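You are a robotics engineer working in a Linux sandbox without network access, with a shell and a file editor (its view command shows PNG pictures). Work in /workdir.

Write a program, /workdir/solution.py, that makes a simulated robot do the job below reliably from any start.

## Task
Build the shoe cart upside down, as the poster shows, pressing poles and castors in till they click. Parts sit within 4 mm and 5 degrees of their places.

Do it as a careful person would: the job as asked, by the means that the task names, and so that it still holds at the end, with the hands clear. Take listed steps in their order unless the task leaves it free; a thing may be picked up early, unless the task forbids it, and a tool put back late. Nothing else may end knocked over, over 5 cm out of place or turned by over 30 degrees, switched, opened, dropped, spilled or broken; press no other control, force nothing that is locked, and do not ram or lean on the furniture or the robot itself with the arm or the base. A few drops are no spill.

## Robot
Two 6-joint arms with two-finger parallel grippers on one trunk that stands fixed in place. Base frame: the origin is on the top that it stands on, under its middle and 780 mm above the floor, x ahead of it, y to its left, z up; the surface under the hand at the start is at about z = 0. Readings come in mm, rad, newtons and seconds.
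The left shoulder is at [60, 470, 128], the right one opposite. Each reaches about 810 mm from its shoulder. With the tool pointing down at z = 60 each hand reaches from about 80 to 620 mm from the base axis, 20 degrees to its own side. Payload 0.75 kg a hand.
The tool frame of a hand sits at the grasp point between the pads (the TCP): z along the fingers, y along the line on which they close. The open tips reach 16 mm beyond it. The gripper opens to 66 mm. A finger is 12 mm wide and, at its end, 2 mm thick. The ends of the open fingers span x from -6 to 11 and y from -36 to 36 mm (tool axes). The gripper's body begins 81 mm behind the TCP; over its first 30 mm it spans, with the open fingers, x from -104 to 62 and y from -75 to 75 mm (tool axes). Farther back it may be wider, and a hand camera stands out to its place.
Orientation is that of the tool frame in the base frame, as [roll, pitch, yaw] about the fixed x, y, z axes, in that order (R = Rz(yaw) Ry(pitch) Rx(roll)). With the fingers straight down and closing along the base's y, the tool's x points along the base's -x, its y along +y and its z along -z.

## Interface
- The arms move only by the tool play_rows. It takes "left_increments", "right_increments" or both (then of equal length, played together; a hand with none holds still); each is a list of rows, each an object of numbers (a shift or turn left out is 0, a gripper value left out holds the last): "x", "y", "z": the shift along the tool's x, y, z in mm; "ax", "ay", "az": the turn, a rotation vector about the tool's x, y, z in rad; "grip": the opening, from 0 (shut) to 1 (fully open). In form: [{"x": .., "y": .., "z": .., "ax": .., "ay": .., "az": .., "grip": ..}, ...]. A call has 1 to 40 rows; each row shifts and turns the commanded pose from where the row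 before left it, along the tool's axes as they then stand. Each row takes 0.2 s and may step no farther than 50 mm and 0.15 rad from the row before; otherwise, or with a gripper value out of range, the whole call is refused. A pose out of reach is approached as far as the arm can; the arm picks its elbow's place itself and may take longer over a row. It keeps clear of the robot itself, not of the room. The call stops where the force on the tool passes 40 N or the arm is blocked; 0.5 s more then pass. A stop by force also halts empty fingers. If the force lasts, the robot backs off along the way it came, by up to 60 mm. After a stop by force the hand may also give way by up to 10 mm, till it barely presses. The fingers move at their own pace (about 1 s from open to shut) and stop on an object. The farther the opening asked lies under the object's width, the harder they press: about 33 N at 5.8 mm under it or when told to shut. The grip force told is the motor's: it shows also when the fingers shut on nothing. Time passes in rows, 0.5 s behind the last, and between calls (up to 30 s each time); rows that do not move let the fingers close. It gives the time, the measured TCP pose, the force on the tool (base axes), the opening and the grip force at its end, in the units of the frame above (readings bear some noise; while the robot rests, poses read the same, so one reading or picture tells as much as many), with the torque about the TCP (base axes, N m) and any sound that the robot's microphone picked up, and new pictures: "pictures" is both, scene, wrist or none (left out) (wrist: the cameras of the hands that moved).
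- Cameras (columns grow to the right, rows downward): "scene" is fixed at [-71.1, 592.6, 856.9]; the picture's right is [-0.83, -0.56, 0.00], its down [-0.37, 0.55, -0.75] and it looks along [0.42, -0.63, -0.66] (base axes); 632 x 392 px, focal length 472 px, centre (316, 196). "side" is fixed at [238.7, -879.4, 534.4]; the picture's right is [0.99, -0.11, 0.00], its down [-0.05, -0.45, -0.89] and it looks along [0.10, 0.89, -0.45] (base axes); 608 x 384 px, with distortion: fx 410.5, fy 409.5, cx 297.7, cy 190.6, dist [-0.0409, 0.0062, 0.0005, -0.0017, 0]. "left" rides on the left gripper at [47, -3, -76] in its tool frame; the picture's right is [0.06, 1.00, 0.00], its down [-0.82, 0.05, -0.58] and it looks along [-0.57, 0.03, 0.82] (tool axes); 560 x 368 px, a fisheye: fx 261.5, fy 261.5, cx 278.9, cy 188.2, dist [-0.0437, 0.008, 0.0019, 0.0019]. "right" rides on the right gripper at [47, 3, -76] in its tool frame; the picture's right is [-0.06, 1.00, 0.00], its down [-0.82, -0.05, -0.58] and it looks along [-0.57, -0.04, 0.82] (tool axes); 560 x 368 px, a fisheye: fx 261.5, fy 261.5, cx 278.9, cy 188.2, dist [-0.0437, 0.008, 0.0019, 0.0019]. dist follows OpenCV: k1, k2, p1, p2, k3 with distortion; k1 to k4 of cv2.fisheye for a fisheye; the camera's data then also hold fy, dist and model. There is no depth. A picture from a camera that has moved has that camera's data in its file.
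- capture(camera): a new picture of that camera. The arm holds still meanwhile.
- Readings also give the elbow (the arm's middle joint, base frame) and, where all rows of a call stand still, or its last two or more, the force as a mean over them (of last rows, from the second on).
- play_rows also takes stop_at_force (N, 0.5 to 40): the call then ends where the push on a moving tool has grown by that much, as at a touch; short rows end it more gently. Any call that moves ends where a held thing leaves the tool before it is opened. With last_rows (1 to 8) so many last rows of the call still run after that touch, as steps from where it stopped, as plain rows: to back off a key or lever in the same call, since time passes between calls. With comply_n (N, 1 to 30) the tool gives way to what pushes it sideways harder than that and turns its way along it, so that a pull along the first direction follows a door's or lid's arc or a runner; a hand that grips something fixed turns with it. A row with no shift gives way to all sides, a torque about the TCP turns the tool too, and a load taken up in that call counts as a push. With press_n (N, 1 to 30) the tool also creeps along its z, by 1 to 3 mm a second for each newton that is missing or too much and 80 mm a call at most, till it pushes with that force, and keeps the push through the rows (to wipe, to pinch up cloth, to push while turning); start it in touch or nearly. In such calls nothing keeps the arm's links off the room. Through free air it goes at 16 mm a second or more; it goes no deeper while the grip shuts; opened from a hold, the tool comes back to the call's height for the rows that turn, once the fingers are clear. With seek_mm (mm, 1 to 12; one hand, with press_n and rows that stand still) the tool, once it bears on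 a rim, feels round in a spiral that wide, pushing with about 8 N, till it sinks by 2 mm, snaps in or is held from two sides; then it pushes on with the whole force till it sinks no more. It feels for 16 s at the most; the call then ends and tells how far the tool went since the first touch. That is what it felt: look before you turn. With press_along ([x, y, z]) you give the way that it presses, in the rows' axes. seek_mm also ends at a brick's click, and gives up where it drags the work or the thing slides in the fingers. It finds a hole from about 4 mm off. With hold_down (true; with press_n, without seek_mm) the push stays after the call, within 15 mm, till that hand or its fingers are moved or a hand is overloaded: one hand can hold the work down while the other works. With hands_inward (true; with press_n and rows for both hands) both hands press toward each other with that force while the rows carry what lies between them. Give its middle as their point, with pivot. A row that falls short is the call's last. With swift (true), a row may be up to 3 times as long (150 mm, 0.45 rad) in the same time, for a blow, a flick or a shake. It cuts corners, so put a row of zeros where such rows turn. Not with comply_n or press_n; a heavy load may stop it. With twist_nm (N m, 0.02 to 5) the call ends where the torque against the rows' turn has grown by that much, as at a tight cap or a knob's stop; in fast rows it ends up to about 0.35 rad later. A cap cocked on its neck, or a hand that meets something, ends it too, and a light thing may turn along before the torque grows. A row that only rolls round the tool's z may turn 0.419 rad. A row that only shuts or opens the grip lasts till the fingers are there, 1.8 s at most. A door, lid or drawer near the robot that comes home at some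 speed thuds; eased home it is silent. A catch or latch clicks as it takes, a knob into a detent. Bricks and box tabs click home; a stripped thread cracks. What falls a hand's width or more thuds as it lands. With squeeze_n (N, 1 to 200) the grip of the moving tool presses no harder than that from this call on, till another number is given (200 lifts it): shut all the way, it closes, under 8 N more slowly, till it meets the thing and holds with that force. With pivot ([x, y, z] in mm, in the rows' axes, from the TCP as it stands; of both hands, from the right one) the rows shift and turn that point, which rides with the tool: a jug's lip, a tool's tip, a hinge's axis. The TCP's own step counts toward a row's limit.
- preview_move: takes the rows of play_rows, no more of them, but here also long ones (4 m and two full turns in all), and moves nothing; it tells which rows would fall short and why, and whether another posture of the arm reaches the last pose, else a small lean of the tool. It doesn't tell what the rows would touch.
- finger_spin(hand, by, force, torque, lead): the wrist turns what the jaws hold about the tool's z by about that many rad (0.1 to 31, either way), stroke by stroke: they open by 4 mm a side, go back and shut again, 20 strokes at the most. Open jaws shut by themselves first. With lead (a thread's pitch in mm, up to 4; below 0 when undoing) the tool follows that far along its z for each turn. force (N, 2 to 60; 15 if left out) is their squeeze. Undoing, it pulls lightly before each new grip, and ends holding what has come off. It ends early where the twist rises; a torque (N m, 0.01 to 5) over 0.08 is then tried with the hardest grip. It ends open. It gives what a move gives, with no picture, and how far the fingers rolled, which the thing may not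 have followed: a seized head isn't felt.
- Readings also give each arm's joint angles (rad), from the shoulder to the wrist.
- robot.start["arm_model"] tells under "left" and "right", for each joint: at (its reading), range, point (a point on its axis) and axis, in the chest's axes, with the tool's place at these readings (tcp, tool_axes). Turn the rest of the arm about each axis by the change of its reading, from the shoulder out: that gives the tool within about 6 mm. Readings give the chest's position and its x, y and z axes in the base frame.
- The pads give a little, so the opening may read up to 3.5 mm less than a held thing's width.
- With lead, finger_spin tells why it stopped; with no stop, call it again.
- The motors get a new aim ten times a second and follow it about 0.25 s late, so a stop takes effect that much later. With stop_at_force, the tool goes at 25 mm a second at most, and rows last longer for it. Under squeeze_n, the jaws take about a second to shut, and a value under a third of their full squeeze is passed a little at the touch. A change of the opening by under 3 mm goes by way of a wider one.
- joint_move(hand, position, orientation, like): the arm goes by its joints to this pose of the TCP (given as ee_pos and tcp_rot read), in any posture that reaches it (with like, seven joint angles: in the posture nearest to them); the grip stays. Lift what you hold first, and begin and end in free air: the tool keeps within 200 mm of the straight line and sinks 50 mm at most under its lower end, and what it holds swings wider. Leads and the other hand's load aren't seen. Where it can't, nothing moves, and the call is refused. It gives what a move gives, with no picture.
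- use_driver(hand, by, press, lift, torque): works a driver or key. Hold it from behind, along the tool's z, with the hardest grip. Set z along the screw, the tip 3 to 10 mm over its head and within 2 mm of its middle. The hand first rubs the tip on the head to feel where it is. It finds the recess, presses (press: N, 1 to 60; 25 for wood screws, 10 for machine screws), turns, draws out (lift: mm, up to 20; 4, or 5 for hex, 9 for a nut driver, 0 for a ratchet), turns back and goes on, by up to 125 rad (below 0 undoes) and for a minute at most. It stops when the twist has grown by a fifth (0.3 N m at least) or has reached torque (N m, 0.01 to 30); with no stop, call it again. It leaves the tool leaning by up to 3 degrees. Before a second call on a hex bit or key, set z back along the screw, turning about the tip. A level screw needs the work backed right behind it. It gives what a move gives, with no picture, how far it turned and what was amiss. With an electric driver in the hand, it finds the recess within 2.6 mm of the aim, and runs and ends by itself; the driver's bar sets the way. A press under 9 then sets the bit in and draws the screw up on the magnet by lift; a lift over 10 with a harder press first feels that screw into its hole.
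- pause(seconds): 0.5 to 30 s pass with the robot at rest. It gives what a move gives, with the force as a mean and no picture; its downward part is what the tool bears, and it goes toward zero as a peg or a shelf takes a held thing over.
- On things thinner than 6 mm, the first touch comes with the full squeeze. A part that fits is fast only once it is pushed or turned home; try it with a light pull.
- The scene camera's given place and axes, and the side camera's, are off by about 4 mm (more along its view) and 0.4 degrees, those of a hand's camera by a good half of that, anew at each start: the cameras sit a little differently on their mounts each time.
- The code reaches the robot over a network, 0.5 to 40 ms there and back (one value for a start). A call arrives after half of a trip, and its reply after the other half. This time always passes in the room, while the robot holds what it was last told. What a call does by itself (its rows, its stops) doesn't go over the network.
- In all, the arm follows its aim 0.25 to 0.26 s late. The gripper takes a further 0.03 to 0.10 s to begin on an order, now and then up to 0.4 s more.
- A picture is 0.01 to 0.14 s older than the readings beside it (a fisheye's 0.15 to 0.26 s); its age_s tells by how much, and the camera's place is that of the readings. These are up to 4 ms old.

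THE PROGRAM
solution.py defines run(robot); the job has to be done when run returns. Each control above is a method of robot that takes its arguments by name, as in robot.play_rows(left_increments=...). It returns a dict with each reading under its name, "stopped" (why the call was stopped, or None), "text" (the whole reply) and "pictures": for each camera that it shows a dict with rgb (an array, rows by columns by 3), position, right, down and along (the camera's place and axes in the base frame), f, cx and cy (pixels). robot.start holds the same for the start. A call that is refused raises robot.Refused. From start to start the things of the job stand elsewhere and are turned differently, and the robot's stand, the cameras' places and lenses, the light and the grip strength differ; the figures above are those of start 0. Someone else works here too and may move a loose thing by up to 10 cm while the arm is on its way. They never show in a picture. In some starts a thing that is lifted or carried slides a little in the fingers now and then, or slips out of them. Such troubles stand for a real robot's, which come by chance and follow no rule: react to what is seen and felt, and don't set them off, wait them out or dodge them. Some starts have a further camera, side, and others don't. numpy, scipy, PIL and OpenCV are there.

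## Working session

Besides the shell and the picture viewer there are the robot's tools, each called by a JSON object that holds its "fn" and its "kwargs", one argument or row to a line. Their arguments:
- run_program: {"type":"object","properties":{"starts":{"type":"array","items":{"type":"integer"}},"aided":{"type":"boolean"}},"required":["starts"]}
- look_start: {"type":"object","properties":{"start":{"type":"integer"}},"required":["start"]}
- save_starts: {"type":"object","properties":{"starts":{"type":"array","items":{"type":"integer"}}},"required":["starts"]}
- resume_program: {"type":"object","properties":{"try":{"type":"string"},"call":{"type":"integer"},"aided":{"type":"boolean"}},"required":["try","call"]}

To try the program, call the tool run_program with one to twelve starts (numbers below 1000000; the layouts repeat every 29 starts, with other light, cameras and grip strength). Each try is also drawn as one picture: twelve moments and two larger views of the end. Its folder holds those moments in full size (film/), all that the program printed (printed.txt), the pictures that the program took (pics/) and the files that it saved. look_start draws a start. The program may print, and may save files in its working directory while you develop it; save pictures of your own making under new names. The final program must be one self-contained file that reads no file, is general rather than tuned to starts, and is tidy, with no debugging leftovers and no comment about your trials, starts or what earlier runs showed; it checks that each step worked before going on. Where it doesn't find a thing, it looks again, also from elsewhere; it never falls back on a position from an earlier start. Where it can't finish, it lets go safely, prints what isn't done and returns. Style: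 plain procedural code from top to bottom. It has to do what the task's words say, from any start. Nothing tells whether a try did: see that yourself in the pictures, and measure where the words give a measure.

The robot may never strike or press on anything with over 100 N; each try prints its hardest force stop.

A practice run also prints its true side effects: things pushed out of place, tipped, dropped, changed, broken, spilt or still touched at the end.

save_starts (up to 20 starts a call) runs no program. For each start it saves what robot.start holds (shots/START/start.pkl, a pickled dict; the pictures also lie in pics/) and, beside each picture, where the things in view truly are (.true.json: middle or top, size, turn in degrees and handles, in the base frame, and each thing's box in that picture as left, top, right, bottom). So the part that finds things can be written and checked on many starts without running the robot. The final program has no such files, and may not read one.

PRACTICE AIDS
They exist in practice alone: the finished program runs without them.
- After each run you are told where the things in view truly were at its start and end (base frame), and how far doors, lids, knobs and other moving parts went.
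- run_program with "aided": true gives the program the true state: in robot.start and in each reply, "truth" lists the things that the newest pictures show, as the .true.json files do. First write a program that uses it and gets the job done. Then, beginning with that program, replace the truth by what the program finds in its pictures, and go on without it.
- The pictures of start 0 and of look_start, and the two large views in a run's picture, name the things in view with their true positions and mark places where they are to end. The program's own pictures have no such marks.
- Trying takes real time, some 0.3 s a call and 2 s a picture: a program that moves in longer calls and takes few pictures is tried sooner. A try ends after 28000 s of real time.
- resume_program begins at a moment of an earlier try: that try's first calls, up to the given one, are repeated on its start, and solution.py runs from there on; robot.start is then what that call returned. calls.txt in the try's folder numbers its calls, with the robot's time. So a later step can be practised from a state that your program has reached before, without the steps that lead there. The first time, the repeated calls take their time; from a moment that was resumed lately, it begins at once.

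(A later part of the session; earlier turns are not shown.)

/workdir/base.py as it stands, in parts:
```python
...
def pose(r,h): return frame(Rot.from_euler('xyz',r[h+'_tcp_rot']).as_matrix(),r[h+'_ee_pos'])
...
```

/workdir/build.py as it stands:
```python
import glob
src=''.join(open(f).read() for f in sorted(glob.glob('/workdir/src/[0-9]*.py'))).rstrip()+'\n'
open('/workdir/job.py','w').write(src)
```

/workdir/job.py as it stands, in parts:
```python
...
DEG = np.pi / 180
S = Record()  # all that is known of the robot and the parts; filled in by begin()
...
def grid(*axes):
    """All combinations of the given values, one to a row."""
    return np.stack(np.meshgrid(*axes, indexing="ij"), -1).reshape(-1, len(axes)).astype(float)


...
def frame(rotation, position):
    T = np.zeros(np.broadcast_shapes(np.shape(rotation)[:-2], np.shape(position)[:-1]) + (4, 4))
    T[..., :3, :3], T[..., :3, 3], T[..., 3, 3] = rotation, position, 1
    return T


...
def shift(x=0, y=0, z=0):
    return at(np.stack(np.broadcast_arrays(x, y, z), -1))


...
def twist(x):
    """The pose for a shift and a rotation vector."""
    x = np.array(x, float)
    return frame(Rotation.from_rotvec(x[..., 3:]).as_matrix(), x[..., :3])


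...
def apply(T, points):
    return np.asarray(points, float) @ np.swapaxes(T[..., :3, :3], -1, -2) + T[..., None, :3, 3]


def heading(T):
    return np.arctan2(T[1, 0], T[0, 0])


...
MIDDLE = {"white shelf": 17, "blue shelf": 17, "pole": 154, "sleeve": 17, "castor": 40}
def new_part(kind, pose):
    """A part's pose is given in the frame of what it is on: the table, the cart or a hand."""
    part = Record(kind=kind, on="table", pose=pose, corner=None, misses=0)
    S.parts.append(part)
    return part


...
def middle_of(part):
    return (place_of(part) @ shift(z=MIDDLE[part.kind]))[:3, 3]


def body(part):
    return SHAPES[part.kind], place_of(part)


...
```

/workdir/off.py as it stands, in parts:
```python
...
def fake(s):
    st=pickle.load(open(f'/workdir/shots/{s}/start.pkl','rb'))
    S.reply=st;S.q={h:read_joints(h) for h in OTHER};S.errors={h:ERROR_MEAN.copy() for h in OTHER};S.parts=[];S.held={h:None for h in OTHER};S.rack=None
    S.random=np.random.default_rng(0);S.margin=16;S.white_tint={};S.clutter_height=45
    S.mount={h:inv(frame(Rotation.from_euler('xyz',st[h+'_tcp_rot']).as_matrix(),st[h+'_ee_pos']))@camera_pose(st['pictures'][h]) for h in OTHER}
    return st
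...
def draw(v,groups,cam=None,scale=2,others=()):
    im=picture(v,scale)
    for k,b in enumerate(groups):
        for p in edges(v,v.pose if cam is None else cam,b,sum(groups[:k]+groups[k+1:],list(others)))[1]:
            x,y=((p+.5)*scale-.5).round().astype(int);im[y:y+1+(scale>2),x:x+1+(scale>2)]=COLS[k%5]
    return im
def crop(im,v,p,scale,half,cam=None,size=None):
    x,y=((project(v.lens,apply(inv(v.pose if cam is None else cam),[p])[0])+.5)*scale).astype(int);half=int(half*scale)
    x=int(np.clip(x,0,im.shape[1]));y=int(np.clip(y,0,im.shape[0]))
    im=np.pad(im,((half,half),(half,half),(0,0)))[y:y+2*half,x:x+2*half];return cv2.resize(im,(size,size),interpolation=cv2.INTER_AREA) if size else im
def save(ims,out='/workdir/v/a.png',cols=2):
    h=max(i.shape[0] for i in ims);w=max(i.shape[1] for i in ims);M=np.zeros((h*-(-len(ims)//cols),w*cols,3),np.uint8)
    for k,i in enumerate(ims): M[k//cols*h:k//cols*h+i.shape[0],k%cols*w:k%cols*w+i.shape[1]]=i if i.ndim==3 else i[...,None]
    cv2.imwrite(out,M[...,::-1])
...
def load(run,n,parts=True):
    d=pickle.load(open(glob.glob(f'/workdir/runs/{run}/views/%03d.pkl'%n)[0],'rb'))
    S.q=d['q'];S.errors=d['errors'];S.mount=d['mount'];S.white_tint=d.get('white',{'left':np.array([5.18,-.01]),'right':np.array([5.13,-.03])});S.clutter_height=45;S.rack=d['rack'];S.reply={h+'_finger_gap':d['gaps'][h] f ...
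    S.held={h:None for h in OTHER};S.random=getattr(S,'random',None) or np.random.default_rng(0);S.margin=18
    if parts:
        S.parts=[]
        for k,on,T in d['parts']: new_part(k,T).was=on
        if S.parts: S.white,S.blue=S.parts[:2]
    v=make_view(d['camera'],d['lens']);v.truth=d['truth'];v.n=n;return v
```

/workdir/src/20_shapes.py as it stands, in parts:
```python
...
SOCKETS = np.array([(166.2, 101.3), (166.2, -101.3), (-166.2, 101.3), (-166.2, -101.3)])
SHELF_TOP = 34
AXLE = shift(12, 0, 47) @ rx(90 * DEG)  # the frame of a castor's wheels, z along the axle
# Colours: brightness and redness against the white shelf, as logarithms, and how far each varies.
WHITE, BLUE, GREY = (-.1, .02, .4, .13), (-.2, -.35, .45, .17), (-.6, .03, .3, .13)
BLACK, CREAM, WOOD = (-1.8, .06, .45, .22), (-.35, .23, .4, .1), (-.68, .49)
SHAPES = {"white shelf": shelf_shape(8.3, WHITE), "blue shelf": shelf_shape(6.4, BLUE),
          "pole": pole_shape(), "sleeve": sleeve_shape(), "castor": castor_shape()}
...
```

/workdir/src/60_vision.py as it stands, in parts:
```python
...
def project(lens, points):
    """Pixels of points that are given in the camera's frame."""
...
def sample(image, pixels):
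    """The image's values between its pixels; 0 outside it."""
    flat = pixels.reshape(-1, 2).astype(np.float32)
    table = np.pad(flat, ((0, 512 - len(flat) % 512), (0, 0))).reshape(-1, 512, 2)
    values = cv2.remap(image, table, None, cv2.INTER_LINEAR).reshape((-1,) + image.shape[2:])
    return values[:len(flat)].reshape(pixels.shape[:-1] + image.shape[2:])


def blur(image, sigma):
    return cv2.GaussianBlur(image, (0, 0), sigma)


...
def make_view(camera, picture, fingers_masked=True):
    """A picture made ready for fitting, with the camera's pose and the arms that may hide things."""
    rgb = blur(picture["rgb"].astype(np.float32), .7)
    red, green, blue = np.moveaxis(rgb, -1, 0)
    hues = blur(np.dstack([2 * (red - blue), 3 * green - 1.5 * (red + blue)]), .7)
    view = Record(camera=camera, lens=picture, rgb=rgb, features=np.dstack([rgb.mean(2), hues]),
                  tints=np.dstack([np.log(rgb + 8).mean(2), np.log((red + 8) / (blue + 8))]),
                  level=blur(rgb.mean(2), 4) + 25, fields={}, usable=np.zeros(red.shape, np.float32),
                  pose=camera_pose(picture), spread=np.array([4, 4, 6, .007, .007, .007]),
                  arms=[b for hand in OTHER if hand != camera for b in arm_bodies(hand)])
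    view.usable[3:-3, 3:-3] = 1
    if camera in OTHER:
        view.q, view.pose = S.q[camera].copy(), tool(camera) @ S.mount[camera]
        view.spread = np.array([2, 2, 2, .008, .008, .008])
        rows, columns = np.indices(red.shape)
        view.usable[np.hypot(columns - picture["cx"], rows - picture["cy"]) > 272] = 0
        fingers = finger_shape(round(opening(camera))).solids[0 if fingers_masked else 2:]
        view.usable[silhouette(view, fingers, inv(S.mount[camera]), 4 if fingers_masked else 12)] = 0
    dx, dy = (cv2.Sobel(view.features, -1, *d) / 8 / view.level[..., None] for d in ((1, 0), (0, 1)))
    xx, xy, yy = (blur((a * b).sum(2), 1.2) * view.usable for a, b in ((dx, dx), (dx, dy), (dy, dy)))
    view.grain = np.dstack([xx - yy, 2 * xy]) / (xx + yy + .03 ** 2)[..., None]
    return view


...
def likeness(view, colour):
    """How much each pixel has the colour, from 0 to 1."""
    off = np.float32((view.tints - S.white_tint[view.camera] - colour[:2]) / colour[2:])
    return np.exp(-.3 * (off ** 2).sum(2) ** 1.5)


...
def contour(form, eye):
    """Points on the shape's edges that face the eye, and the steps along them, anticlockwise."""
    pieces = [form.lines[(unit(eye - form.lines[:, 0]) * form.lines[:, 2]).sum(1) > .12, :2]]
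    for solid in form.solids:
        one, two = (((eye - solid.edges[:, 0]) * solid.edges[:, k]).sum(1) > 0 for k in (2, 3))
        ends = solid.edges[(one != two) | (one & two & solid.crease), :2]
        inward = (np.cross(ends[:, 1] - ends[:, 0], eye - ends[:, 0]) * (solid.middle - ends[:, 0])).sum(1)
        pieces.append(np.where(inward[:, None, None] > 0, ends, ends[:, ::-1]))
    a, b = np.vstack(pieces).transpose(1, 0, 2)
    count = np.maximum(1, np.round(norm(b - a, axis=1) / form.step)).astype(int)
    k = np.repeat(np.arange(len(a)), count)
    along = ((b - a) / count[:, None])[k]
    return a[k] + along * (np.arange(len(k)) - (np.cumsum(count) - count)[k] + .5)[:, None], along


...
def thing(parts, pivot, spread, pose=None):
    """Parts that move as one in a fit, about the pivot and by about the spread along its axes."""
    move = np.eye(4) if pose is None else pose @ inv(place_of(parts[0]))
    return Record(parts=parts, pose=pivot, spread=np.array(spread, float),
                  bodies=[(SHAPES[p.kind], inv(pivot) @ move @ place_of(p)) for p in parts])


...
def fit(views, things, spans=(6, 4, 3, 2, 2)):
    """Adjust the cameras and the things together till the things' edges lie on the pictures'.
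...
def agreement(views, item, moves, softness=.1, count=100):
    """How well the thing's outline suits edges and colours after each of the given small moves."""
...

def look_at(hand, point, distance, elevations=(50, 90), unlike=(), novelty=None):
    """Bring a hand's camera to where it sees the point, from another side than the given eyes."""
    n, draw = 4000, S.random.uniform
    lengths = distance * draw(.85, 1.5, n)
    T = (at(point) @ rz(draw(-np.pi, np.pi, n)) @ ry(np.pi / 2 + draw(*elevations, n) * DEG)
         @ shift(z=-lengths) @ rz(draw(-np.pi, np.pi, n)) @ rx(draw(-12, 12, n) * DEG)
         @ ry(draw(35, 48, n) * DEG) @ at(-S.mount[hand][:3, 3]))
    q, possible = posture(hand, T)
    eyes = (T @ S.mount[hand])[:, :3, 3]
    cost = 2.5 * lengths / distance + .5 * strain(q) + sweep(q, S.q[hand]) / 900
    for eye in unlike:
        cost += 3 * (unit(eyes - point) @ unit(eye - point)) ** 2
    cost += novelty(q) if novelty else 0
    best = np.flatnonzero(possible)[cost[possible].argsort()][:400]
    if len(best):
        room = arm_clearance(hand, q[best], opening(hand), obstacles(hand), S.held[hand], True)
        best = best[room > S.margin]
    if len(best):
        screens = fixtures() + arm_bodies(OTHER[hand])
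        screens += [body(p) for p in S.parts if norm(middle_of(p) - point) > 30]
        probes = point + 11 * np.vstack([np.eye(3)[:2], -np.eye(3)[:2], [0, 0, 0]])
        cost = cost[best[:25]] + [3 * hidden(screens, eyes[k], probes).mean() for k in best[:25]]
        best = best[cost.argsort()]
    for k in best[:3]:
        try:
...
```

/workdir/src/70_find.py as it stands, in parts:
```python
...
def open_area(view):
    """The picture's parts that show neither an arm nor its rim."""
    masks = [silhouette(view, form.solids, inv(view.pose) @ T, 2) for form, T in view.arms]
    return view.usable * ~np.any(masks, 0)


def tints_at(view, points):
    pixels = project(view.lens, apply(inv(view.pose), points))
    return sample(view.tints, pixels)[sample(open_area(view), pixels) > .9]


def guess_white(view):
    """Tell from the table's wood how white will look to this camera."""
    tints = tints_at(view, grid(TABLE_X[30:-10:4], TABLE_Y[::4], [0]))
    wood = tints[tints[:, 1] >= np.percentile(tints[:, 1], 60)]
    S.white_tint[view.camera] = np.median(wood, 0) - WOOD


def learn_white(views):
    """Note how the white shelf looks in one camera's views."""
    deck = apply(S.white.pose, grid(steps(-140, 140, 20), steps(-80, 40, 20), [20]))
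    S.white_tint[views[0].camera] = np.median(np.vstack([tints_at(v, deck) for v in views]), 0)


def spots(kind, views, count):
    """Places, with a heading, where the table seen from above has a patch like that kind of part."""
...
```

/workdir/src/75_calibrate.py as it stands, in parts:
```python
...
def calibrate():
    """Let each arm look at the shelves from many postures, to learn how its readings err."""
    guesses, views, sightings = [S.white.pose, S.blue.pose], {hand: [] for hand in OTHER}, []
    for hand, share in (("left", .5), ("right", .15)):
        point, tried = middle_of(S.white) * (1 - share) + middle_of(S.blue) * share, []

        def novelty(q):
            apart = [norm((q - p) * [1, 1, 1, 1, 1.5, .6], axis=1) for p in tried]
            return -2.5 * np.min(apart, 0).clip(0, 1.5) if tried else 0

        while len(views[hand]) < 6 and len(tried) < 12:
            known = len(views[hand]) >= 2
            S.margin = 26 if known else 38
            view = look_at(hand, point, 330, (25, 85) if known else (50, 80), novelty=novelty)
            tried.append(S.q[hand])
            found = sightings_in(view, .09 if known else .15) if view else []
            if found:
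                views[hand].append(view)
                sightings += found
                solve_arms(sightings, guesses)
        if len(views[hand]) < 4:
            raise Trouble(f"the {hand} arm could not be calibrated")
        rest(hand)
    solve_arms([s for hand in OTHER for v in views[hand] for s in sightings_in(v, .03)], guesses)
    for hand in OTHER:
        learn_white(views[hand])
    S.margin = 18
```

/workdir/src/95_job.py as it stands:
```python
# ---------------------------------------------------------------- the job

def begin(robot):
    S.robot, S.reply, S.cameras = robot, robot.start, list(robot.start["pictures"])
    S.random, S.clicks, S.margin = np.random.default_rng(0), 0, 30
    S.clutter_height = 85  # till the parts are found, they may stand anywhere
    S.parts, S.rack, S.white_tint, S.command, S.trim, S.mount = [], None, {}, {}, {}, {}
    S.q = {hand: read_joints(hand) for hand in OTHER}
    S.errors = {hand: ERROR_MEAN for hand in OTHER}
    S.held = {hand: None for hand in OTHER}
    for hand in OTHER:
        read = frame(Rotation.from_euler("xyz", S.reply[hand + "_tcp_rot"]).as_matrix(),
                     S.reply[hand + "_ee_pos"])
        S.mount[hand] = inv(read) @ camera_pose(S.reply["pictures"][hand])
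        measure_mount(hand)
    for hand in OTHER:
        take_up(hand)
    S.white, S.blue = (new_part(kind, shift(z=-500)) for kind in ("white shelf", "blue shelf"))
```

View /workdir/v/a.png

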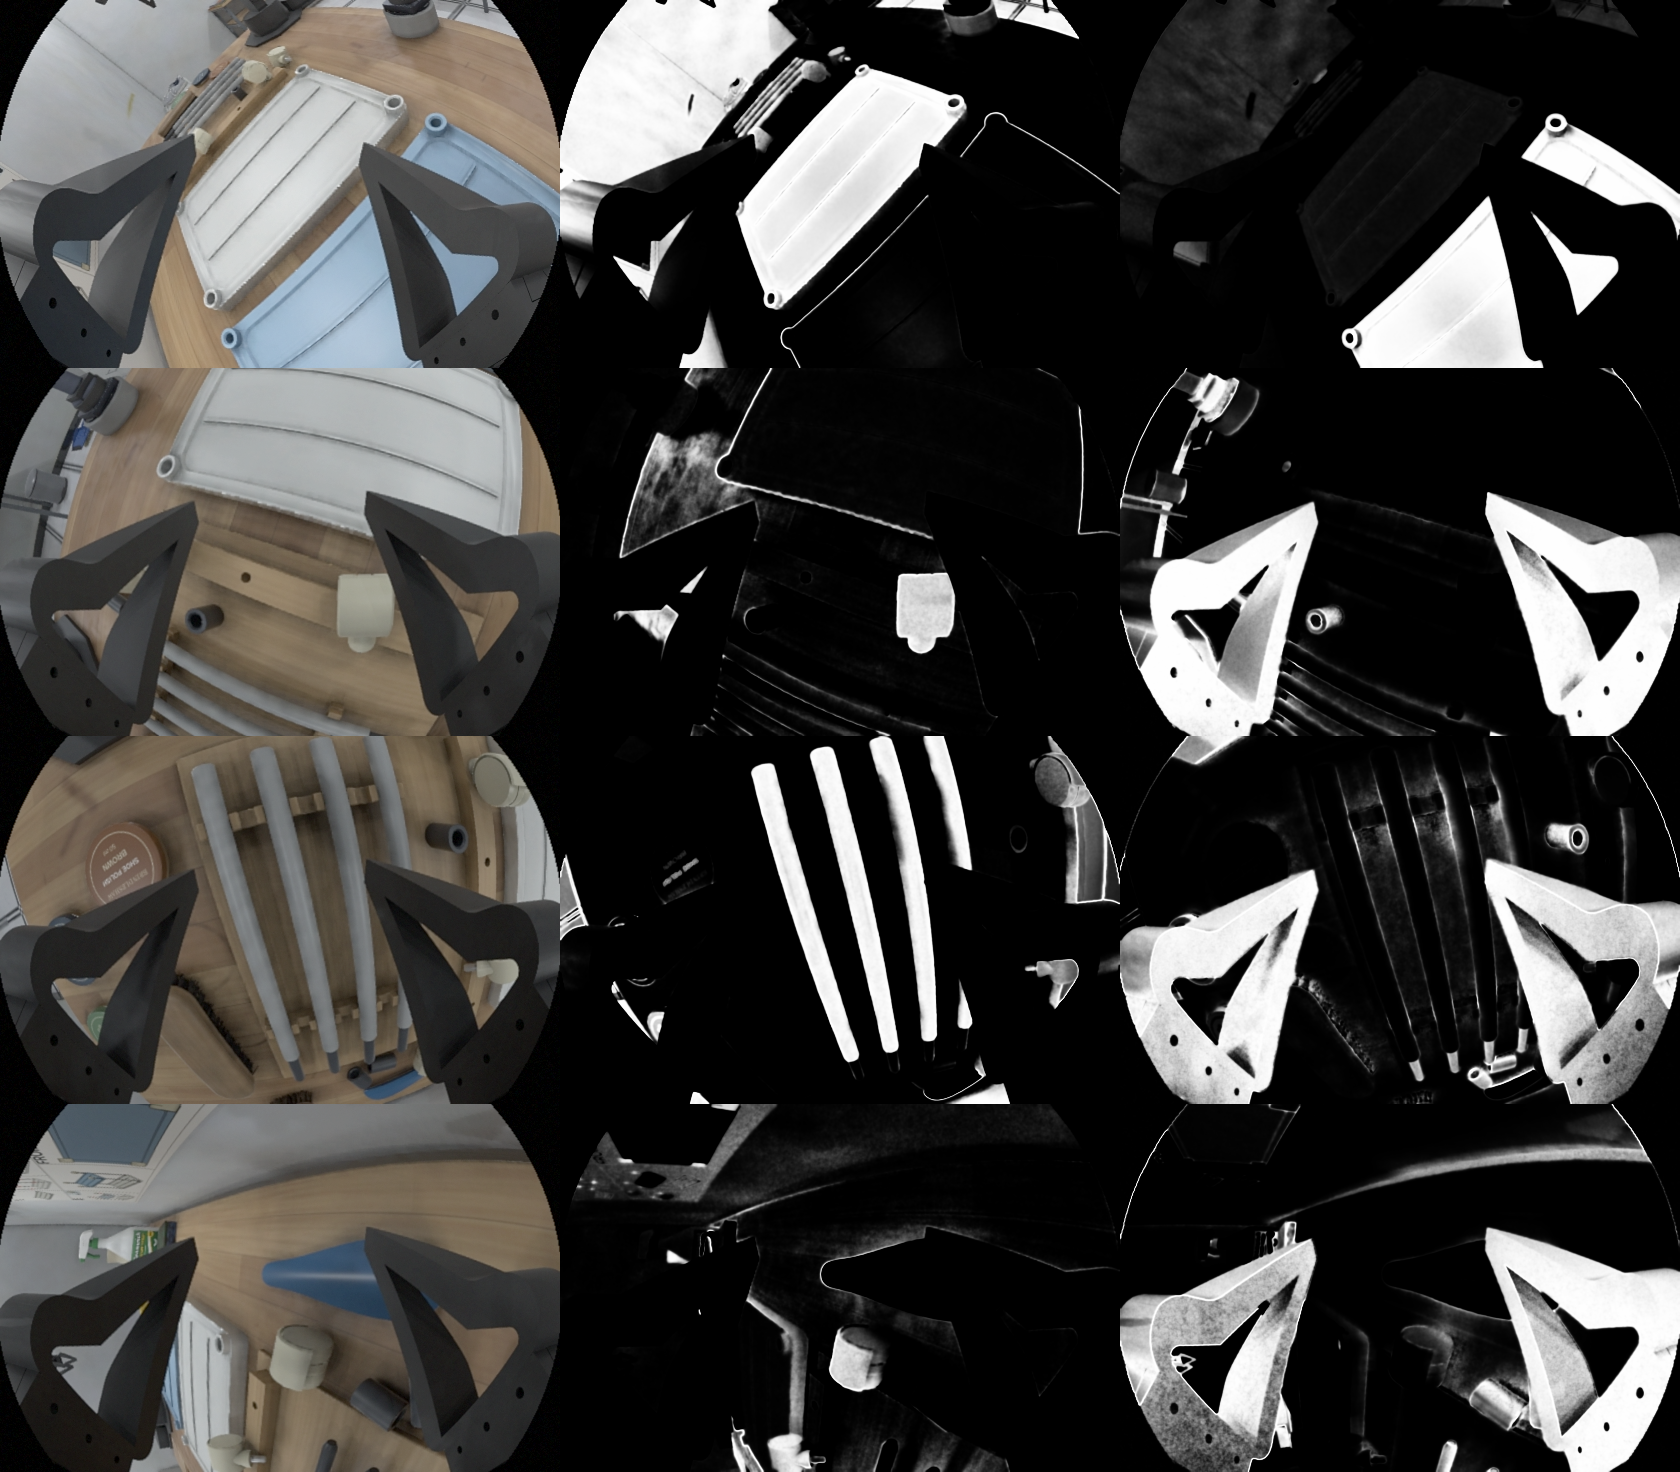

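```bash
cd /workdir/src
python - <<'E'
s=open('60_vision.py').read()
s=s.replace('np.where(inward[:, None, None] > 0, ends, ends[:, ::-1])','np.where(inward[:, None, None] < 0, ends, ends[:, ::-1])')
s=s.replace("unlike=(), novelty=None):","unlike=(), also=(), novelty=None):")
s=s.replace('''    cost += novelty(q) if novelty else 0
''','''    cost += novelty(q) if novelty else 0
    if len(also):
        lens, usable = S.blank[hand]
        cost += 6 * (1 - sample(usable, project(lens, apply(inv(T @ S.mount[hand]), also))).mean(1))
''')
s=s.replace('''4 if fingers_masked else 12)] = 0
''','''4 if fingers_masked else 12)] = 0
        S.blank[camera] = picture, blur(view.usable, 6)
''')
s=s.replace('''tints=np.dstack([np.log(rgb + 8).mean(2), np.log((red + 8) / (blue + 8))]),''','''tints=np.log(rgb + 8) @ np.float32([[1 / 3, 1, -.5], [1 / 3, 0, 1], [1 / 3, -1, -.5]]),''')
s=s.replace('colour[:2]) / colour[2:])','colour[0]) / colour[1])')
open('60_vision.py','w').write(s)
s=open('20_shapes.py').read()
i=s.index('# Colours');j=s.index('SHAPES =')
s=s[:i]+'''# Colours: brightness, redness and greenness against the white shelf (as logarithms), and their spread.
WHITE = (-.1, .02, 0), (.4, .13, .05)
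BLUE = (-.2, -.35, .02), (.45, .17, .06)
GREY = (-.6, .03, 0), (.3, .13, .05)
BLACK = (-1.8, .06, 0), (.45, .22, .08)
CREAM = (-.35, .25, .075), (.45, .12, .035)
WOOD = (-.68, .49, .03)
'''+s[j:]
open('20_shapes.py','w').write(s)
s=open('75_calibrate.py').read()
s=s.replace("(50, 80), novelty=novelty)","(50, 80),\n                           also=bosses[:8 if hand == \"left\" else 4], novelty=novelty)")
s=s.replace('''    for hand, share in''','''    bosses = np.vstack([apply(T, np.c_[SOCKETS, np.full(4, SHELF_TOP)]) for T in guesses])
    for hand, share in''')
open('75_calibrate.py','w').write(s)
s=open('95_job.py').read()
s=s.replace("    S.q = {","    S.blank = {}\n    S.q = {")
open('95_job.py','w').write(s)
s=open('70_find.py').read()
s+='''def skin(kind):
    """Points spread over that surface of a part which has its main colour."""
    points = np.vstack([solid.points for solid in SHAPES[kind].solids[:-1 if kind == "castor" else 1]])
    return points[S.random.choice(len(points), 48, replace=False)]


def recognise(part, spot, views):
    """The pose of a small part, however it lies near the spot, and how sure that is."""
    centre = shift(12, 0, 47) if part.kind == "castor" else shift(z=17)
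    points = apply(inv(centre), skin(part.kind)) * .95
    maps = []
    for view in views:
        area = open_area(view)
        maps.append(blur(likeness(view, SHAPES[part.kind].colour) * area + .5 * (1 - area), 2) - .5)

    def filling(poses):
        spots_ = apply(poses, points)
        inside = [sample(m, project(v.lens, apply(inv(v.pose), spots_))) for v, m in zip(views, maps)]
        return np.mean(inside, (0, 2)) + .02 * spots_[..., 2].min(1).clip(None, 0)

    n = 3000
    poses = frame(Rotation.random(n, S.random).as_matrix(),
                  spot + S.random.normal(size=(n, 3)) * [6, 6, 12] + [0, 0, 5])
    for size in (1, .7, .45, .3):
        merit, kept = filling(poses), []
        for _ in range(40):
            kept.append(poses[merit.argmax()])
            alike = (poses[:, :3, :3] * kept[-1][:3, :3]).sum((1, 2)) > 1 + 2 * np.cos(30 * DEG)
            merit[alike] = -1
        nudges = twist(S.random.normal(size=(40 * 40, 6)) * np.repeat([4, .2], 3) * size)
        poses = np.vstack([kept, np.repeat(kept, 40, 0) @ nudges])
    fits = [refine(part, pose @ inv(centre), views, (6, 4, 3)) for pose in kept[:14]]
    fits = [refine(part, f.places[0], views) for f in sorted(fits, key=lambda f: -f.merit)[:3]]
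    return max(fits, key=lambda f: f.merit)


def refine(part, pose, views, spans=(4, 3, 2, 2)):
    """Fit a loose part that is near the pose. Its merit counts both edges and colour."""
    spread = np.repeat([6, .03 if part.kind == "pole" else .25], 3)
    pivot = pose @ shift(z=MIDDLE[part.kind])
    found = fit(views, [thing([part], pivot, spread, pose)], spans)
    seen = [Record(**{**vars(v), "pose": T}) for v, T in zip(views, found.cameras)]
    suits = agreement(seen, thing([part], pivot, spread, found.places[0]), np.eye(4)[None])[0]
    found.merit = (found.scores[0] + suits) / 2 - found.effort / 400
    return found


'''
open('70_find.py','w').write(s)
E
cd ..; sed -i "s/S.white_tint={};/S.white_tint={};S.blank={};/; s/np.array(\[5.18,-.01\])/np.array([5.18,-.01,.03])/; s/np.array(\[5.13,-.03\])});/np.array([5.13,-.03,.03])});S.blank={};/" off.py
cat > t14.py <<'E'
from off import *
V={n:load('021_start0',n) for n in range(21,39)}
learn_white([V[25],V[26]]);print(S.white_tint);guess_white(V[26]);print(S.white_tint);learn_white([V[25],V[26]])
ims=[]
for kind in ('pole','sleeve','castor'):
    print(kind,[np.r_[T[:2,3],heading(T)/DEG].round() for T in spots(kind,[V[n] for n in range(21,27)],7)])
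for kind,p,ns in [('castor',(189,-223,21),(28,26,21)),('castor',(269,-173,45),(29,30,26)),('castor',(442,-174,33),(33,34,25)),('castor',(591,-216,20),(37,38,24)),('sleeve',(315,-223,15),(31,32,25)),('sleeve',(576,-291,15),(35,36,23)),('sleeve',(597,-322,15),(35,36,23))]:
    part=new_part(kind,np.eye(4));t=time.time();vs=[V[n] for n in ns];f=recognise(part,np.array(p),vs);part.pose=f.places[0]
    print(kind,middle_of(part),part.pose[:3,2],f.scores,f.merit,f.effort,time.time()-t,[np.median(tints_at(v,middle_of(part)+grid(*[(-5,0,5)]*3)),0)-S.white_tint['right'] for v in vs[:2]])
    for v,c in zip(vs,f.cameras): ims.append(crop(draw(v,[[body(part)]],c,3),v,middle_of(part),3,70,c,300))
    S.parts.pop()
save(ims,cols=6)
E
python t14.py
```

```text
{'left': array([ 5.18, -0.01,  0.03]), 'right': array([ 5.1 , -0.04,  0.01], dtype=float32)}
{'left': array([ 5.18, -0.01,  0.03]), 'right': array([ 5.19, -0.02,  0.  ])}
pole [array([ 357., -351.,    0.]), array([ 354., -393.,    0.]), array([ 360., -309.,    0.]), array([ 354., -270.,    0.]), array([741.,  36., -90.]), array([ 741., -108.,  -90.]), array([ 501., -351.,    0.])]
sleeve [array([ 309., -222.,    0.]), array([ 180., -273.,    0.]), array([ 30., 357.,   0.]), array([ 90., 357.,   0.]), array([ 519., -306.,    0.]), array([ 522., -393.,    0.]), array([ 582., -321.,    0.])]
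castor [array([ 585., -216.,    0.]), array([ 267., -177.,    0.]), array([ 432., -156.,    0.]), array([ 165., -417.,    0.]), array([ 504., -105.,    0.]), array([ 666., -303.,    0.]), array([ 741., -252.,    0.])]
castor [ 187.55 -217.54   45.21] [-0.26 -0.04  0.97] [0.31] 0.394671120827425 0.002994475732961092 0.40636467933654785 [array([-0.24,  0.14,  0.04], dtype=float32), array([nan, nan, nan], dtype=float32)]
castor [ 269.07 -172.     51.6 ] [ 0.37 -0.07  0.93] [0.28] 0.39002216743497936 0.3463500226126685 0.48070502281188965 [array([-0.83,  0.18,  0.06], dtype=float32), array([-0.4 ,  0.21,  0.05], dtype=float32)]
castor [ 427.27 -158.48   37.26] [-0.06 -0.1   0.99] [0.19] 0.2208204416237738 0.8870073786708508 0.49425601959228516 [array([-0.41,  0.15,  0.05], dtype=float32), array([-0.59,  0.19,  0.05], dtype=float32)]
castor [ 581.49 -213.62   18.93] [-0.23 -0.97  0.04] [0.22] 0.288130131121358 0.34296045132600494 0.4777829647064209 [array([-0.19,  0.15,  0.04], dtype=float32), array([-0.5 ,  0.16,  0.04], dtype=float32)]
sleeve [ 304.64 -212.56   48.63] [ 0.36 -0.53 -0.77] [0.29] 0.38311958263376705 0.04411804661669954 0.3276791572570801 [array([-1.02,  0.47,  0.04], dtype=float32), array([-1.45, -0.07, -0.02], dtype=float32)]
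sleeve [ 577.6  -295.94   20.86] [ 0.4  -0.87  0.29] [0.25] 0.21914404060240947 0.056981144836702954 0.3409993648529053 [array([-1.61, -0.09, -0.01], dtype=float32), array([-1.65, -0.05, -0.02], dtype=float32)]
sleeve [ 580.99 -313.69   10.11] [-0.48  0.87  0.09] [0.28] 0.28977389279311616 0.21633015674226053 0.30306553840637207 [array([-1.82, -0.08, -0.02], dtype=float32), array([-1.29, -0.09, -0.02], dtype=float32)]
numpy/_core/fromnumeric.py:3860: RuntimeWarning: Mean of empty slice.
  return _methods._mean(a, axis=axis, dtype=dtype,
numpy/_core/_methods.py:136: RuntimeWarning: invalid value encountered in divide
  ret = um.true_divide(
```

View /workdir/v/a.png

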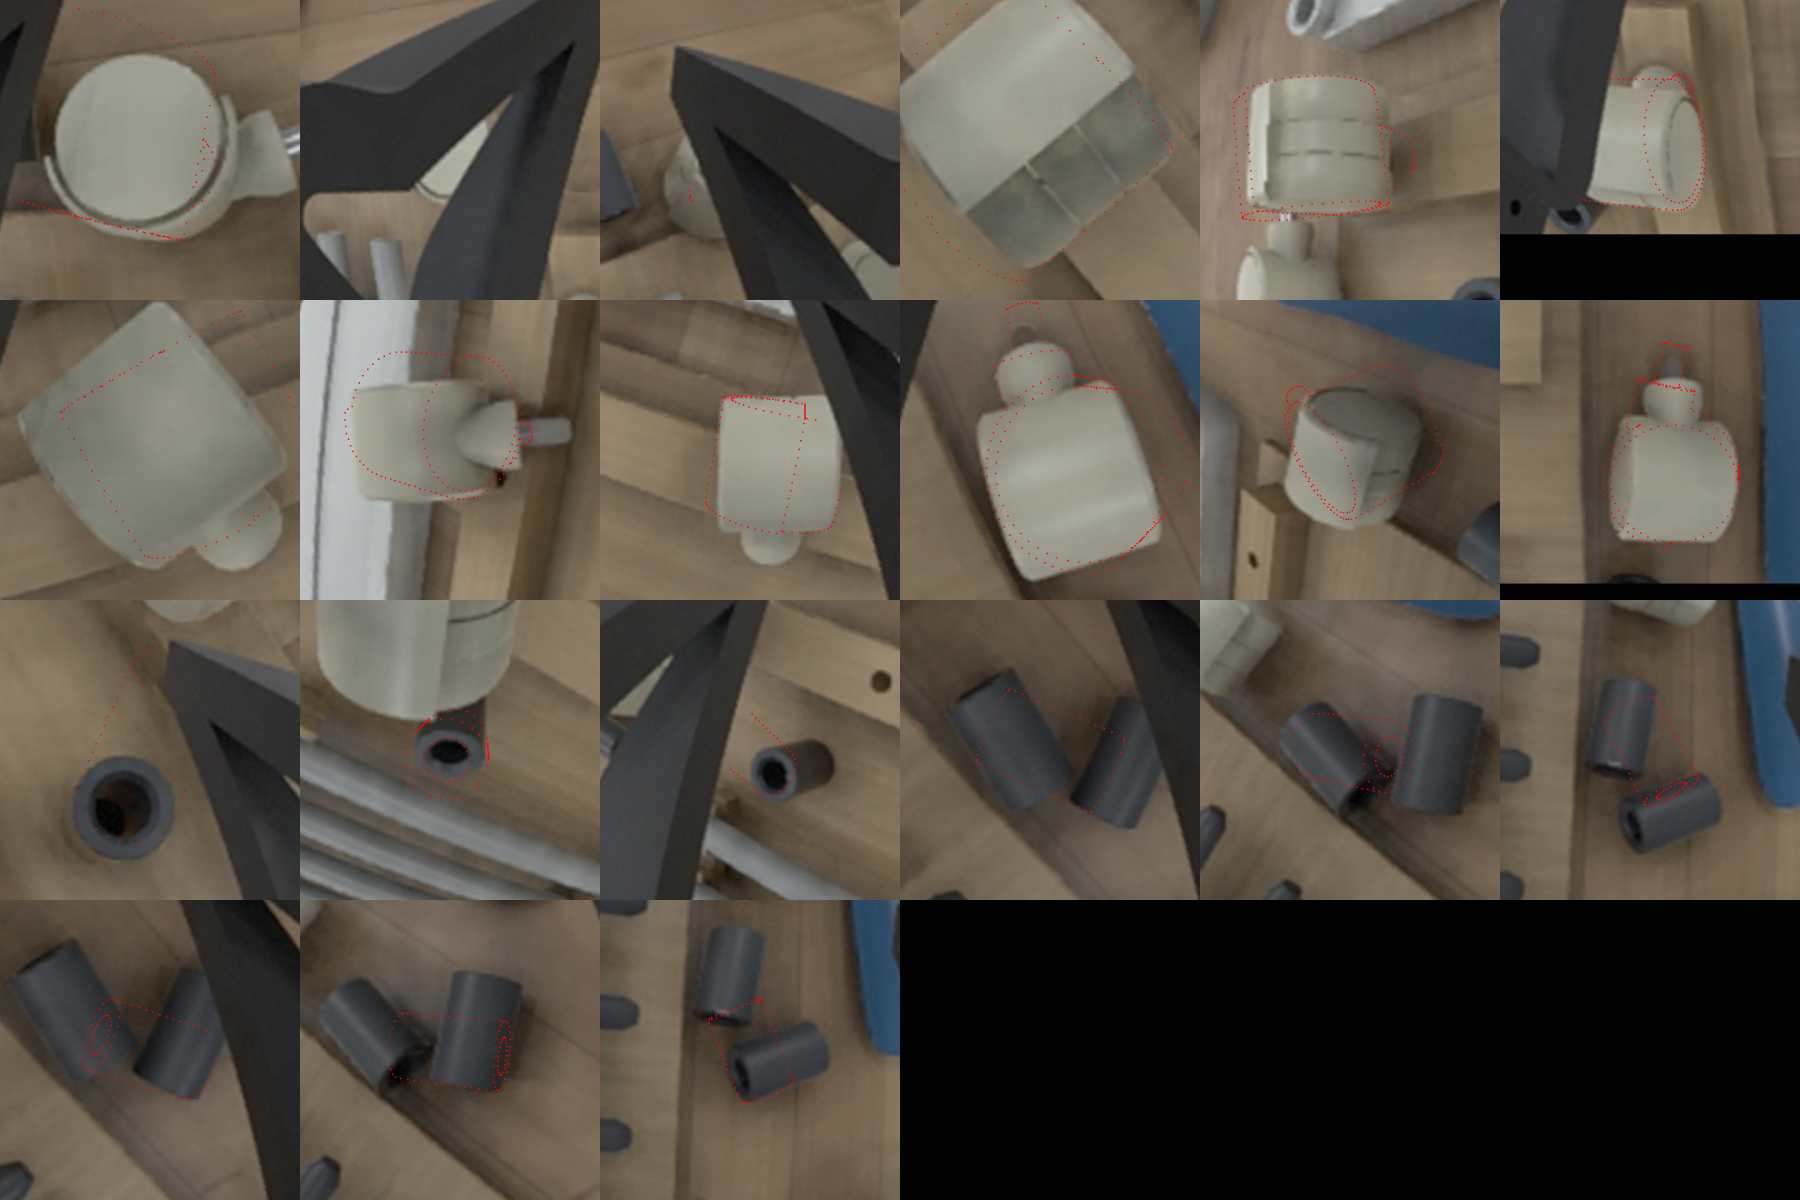

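```bash
cd /workdir; cat > t15.py <<'E'
from off import *
V={n:load('021_start0',n) for n in range(21,39)}
learn_white([V[25],V[26]])
ims=[];R=job.refine;seen=[]
def rf(part,pose,views,spans=(4,3,2,2)):
    f=R(part,pose,views,spans);seen.append((pose,f));return f
job.refine=rf
for kind,p,ns in [('castor',(189,-223,21),(28,)),('castor',(442,-174,33),(33,34,25)),('sleeve',(576,-291,15),(35,36,23))]:
    seen.clear();part=new_part(kind,np.eye(4));vs=[V[n] for n in ns];f=recognise(part,np.array(p),vs)
    for pose,f in seen[:5]: print((pose@shift(12,0,47))[:3,3],pose[:3,2],f.scores,f.merit,f.effort)
    for v in vs:
        ims.append(crop(draw(v,[[(SHAPES[kind],seen[0][0])],[(SHAPES[kind],seen[0][1].places[0])]],None,3),v,p,3,90,None,400))
        ims.append(crop((likeness(v,SHAPES[kind].colour)*open_area(v)*255).astype(np.uint8)[...,None].repeat(3,2),v,p,1,90,None,400))
    S.parts.pop()
save(ims,cols=4)
E
python t15.py
```

```text
[ 183.78 -217.84   26.28] [ 0.06 -0.07 -1.  ] [0.19] 0.259071144314602 0.10502538626179406
[ 181.99 -214.57   29.51] [-0.25  0.18  0.95] [0.18] 0.21629637736895935 0.1604187672882032
[ 186.86 -227.94   36.45] [ 0.29 -0.93 -0.23] [0.19] 0.15673924077953794 0.4630931272840101
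[ 185.64 -230.43   36.17] [-0.2   0.25  0.95] [0.36] 0.44867103557932464 0.4553151945017123
[ 184.5  -211.77   27.6 ] [-0.14  0.77  0.63] [0.23] 0.28290652354282364 0.5294632923936248
[ 428.7  -158.76   31.41] [ 0.21  0.1  -0.97] [0.15] 0.168144885352154 0.7594663038746814
[ 426.97 -165.54   31.99] [ 0.07 -0.26 -0.96] [0.12] 0.11032750699829541 0.6572404768676334
[ 443.31 -160.27   45.59] [ 0.13 -0.33  0.93] [0.17] 0.19534729664419212 1.2470914569671396
[ 442.73 -156.21   31.66] [ 0.2  -0.32 -0.92] [0.11] 0.09361904945837568 1.0874812066447828
[ 443.33 -165.89   36.08] [ 0.11 -0.96  0.27] [0.1] 0.091093035740137 1.0953073831103
[ 577.01 -265.21    9.95] [-0.37  0.9  -0.24] [0.23] 0.18359940280195336 0.343488198344372
[ 580.94 -325.82   28.15] [ 0.37 -0.92  0.14] [0.23] 0.18704923440413068 0.49537739378698675
[ 583.9  -326.94   10.79] [ 0.34 -0.93  0.16] [0.22] 0.18282989731916757 0.3485184493774516
[ 566.68 -265.88   20.26] [-0.38  0.89 -0.23] [0.23] 0.1833571404566125 0.4380945209478205
[ 573.57 -263.8    16.06] [-0.38  0.9  -0.21] [0.22] 0.17804931831294338 0.4931296527223867
```

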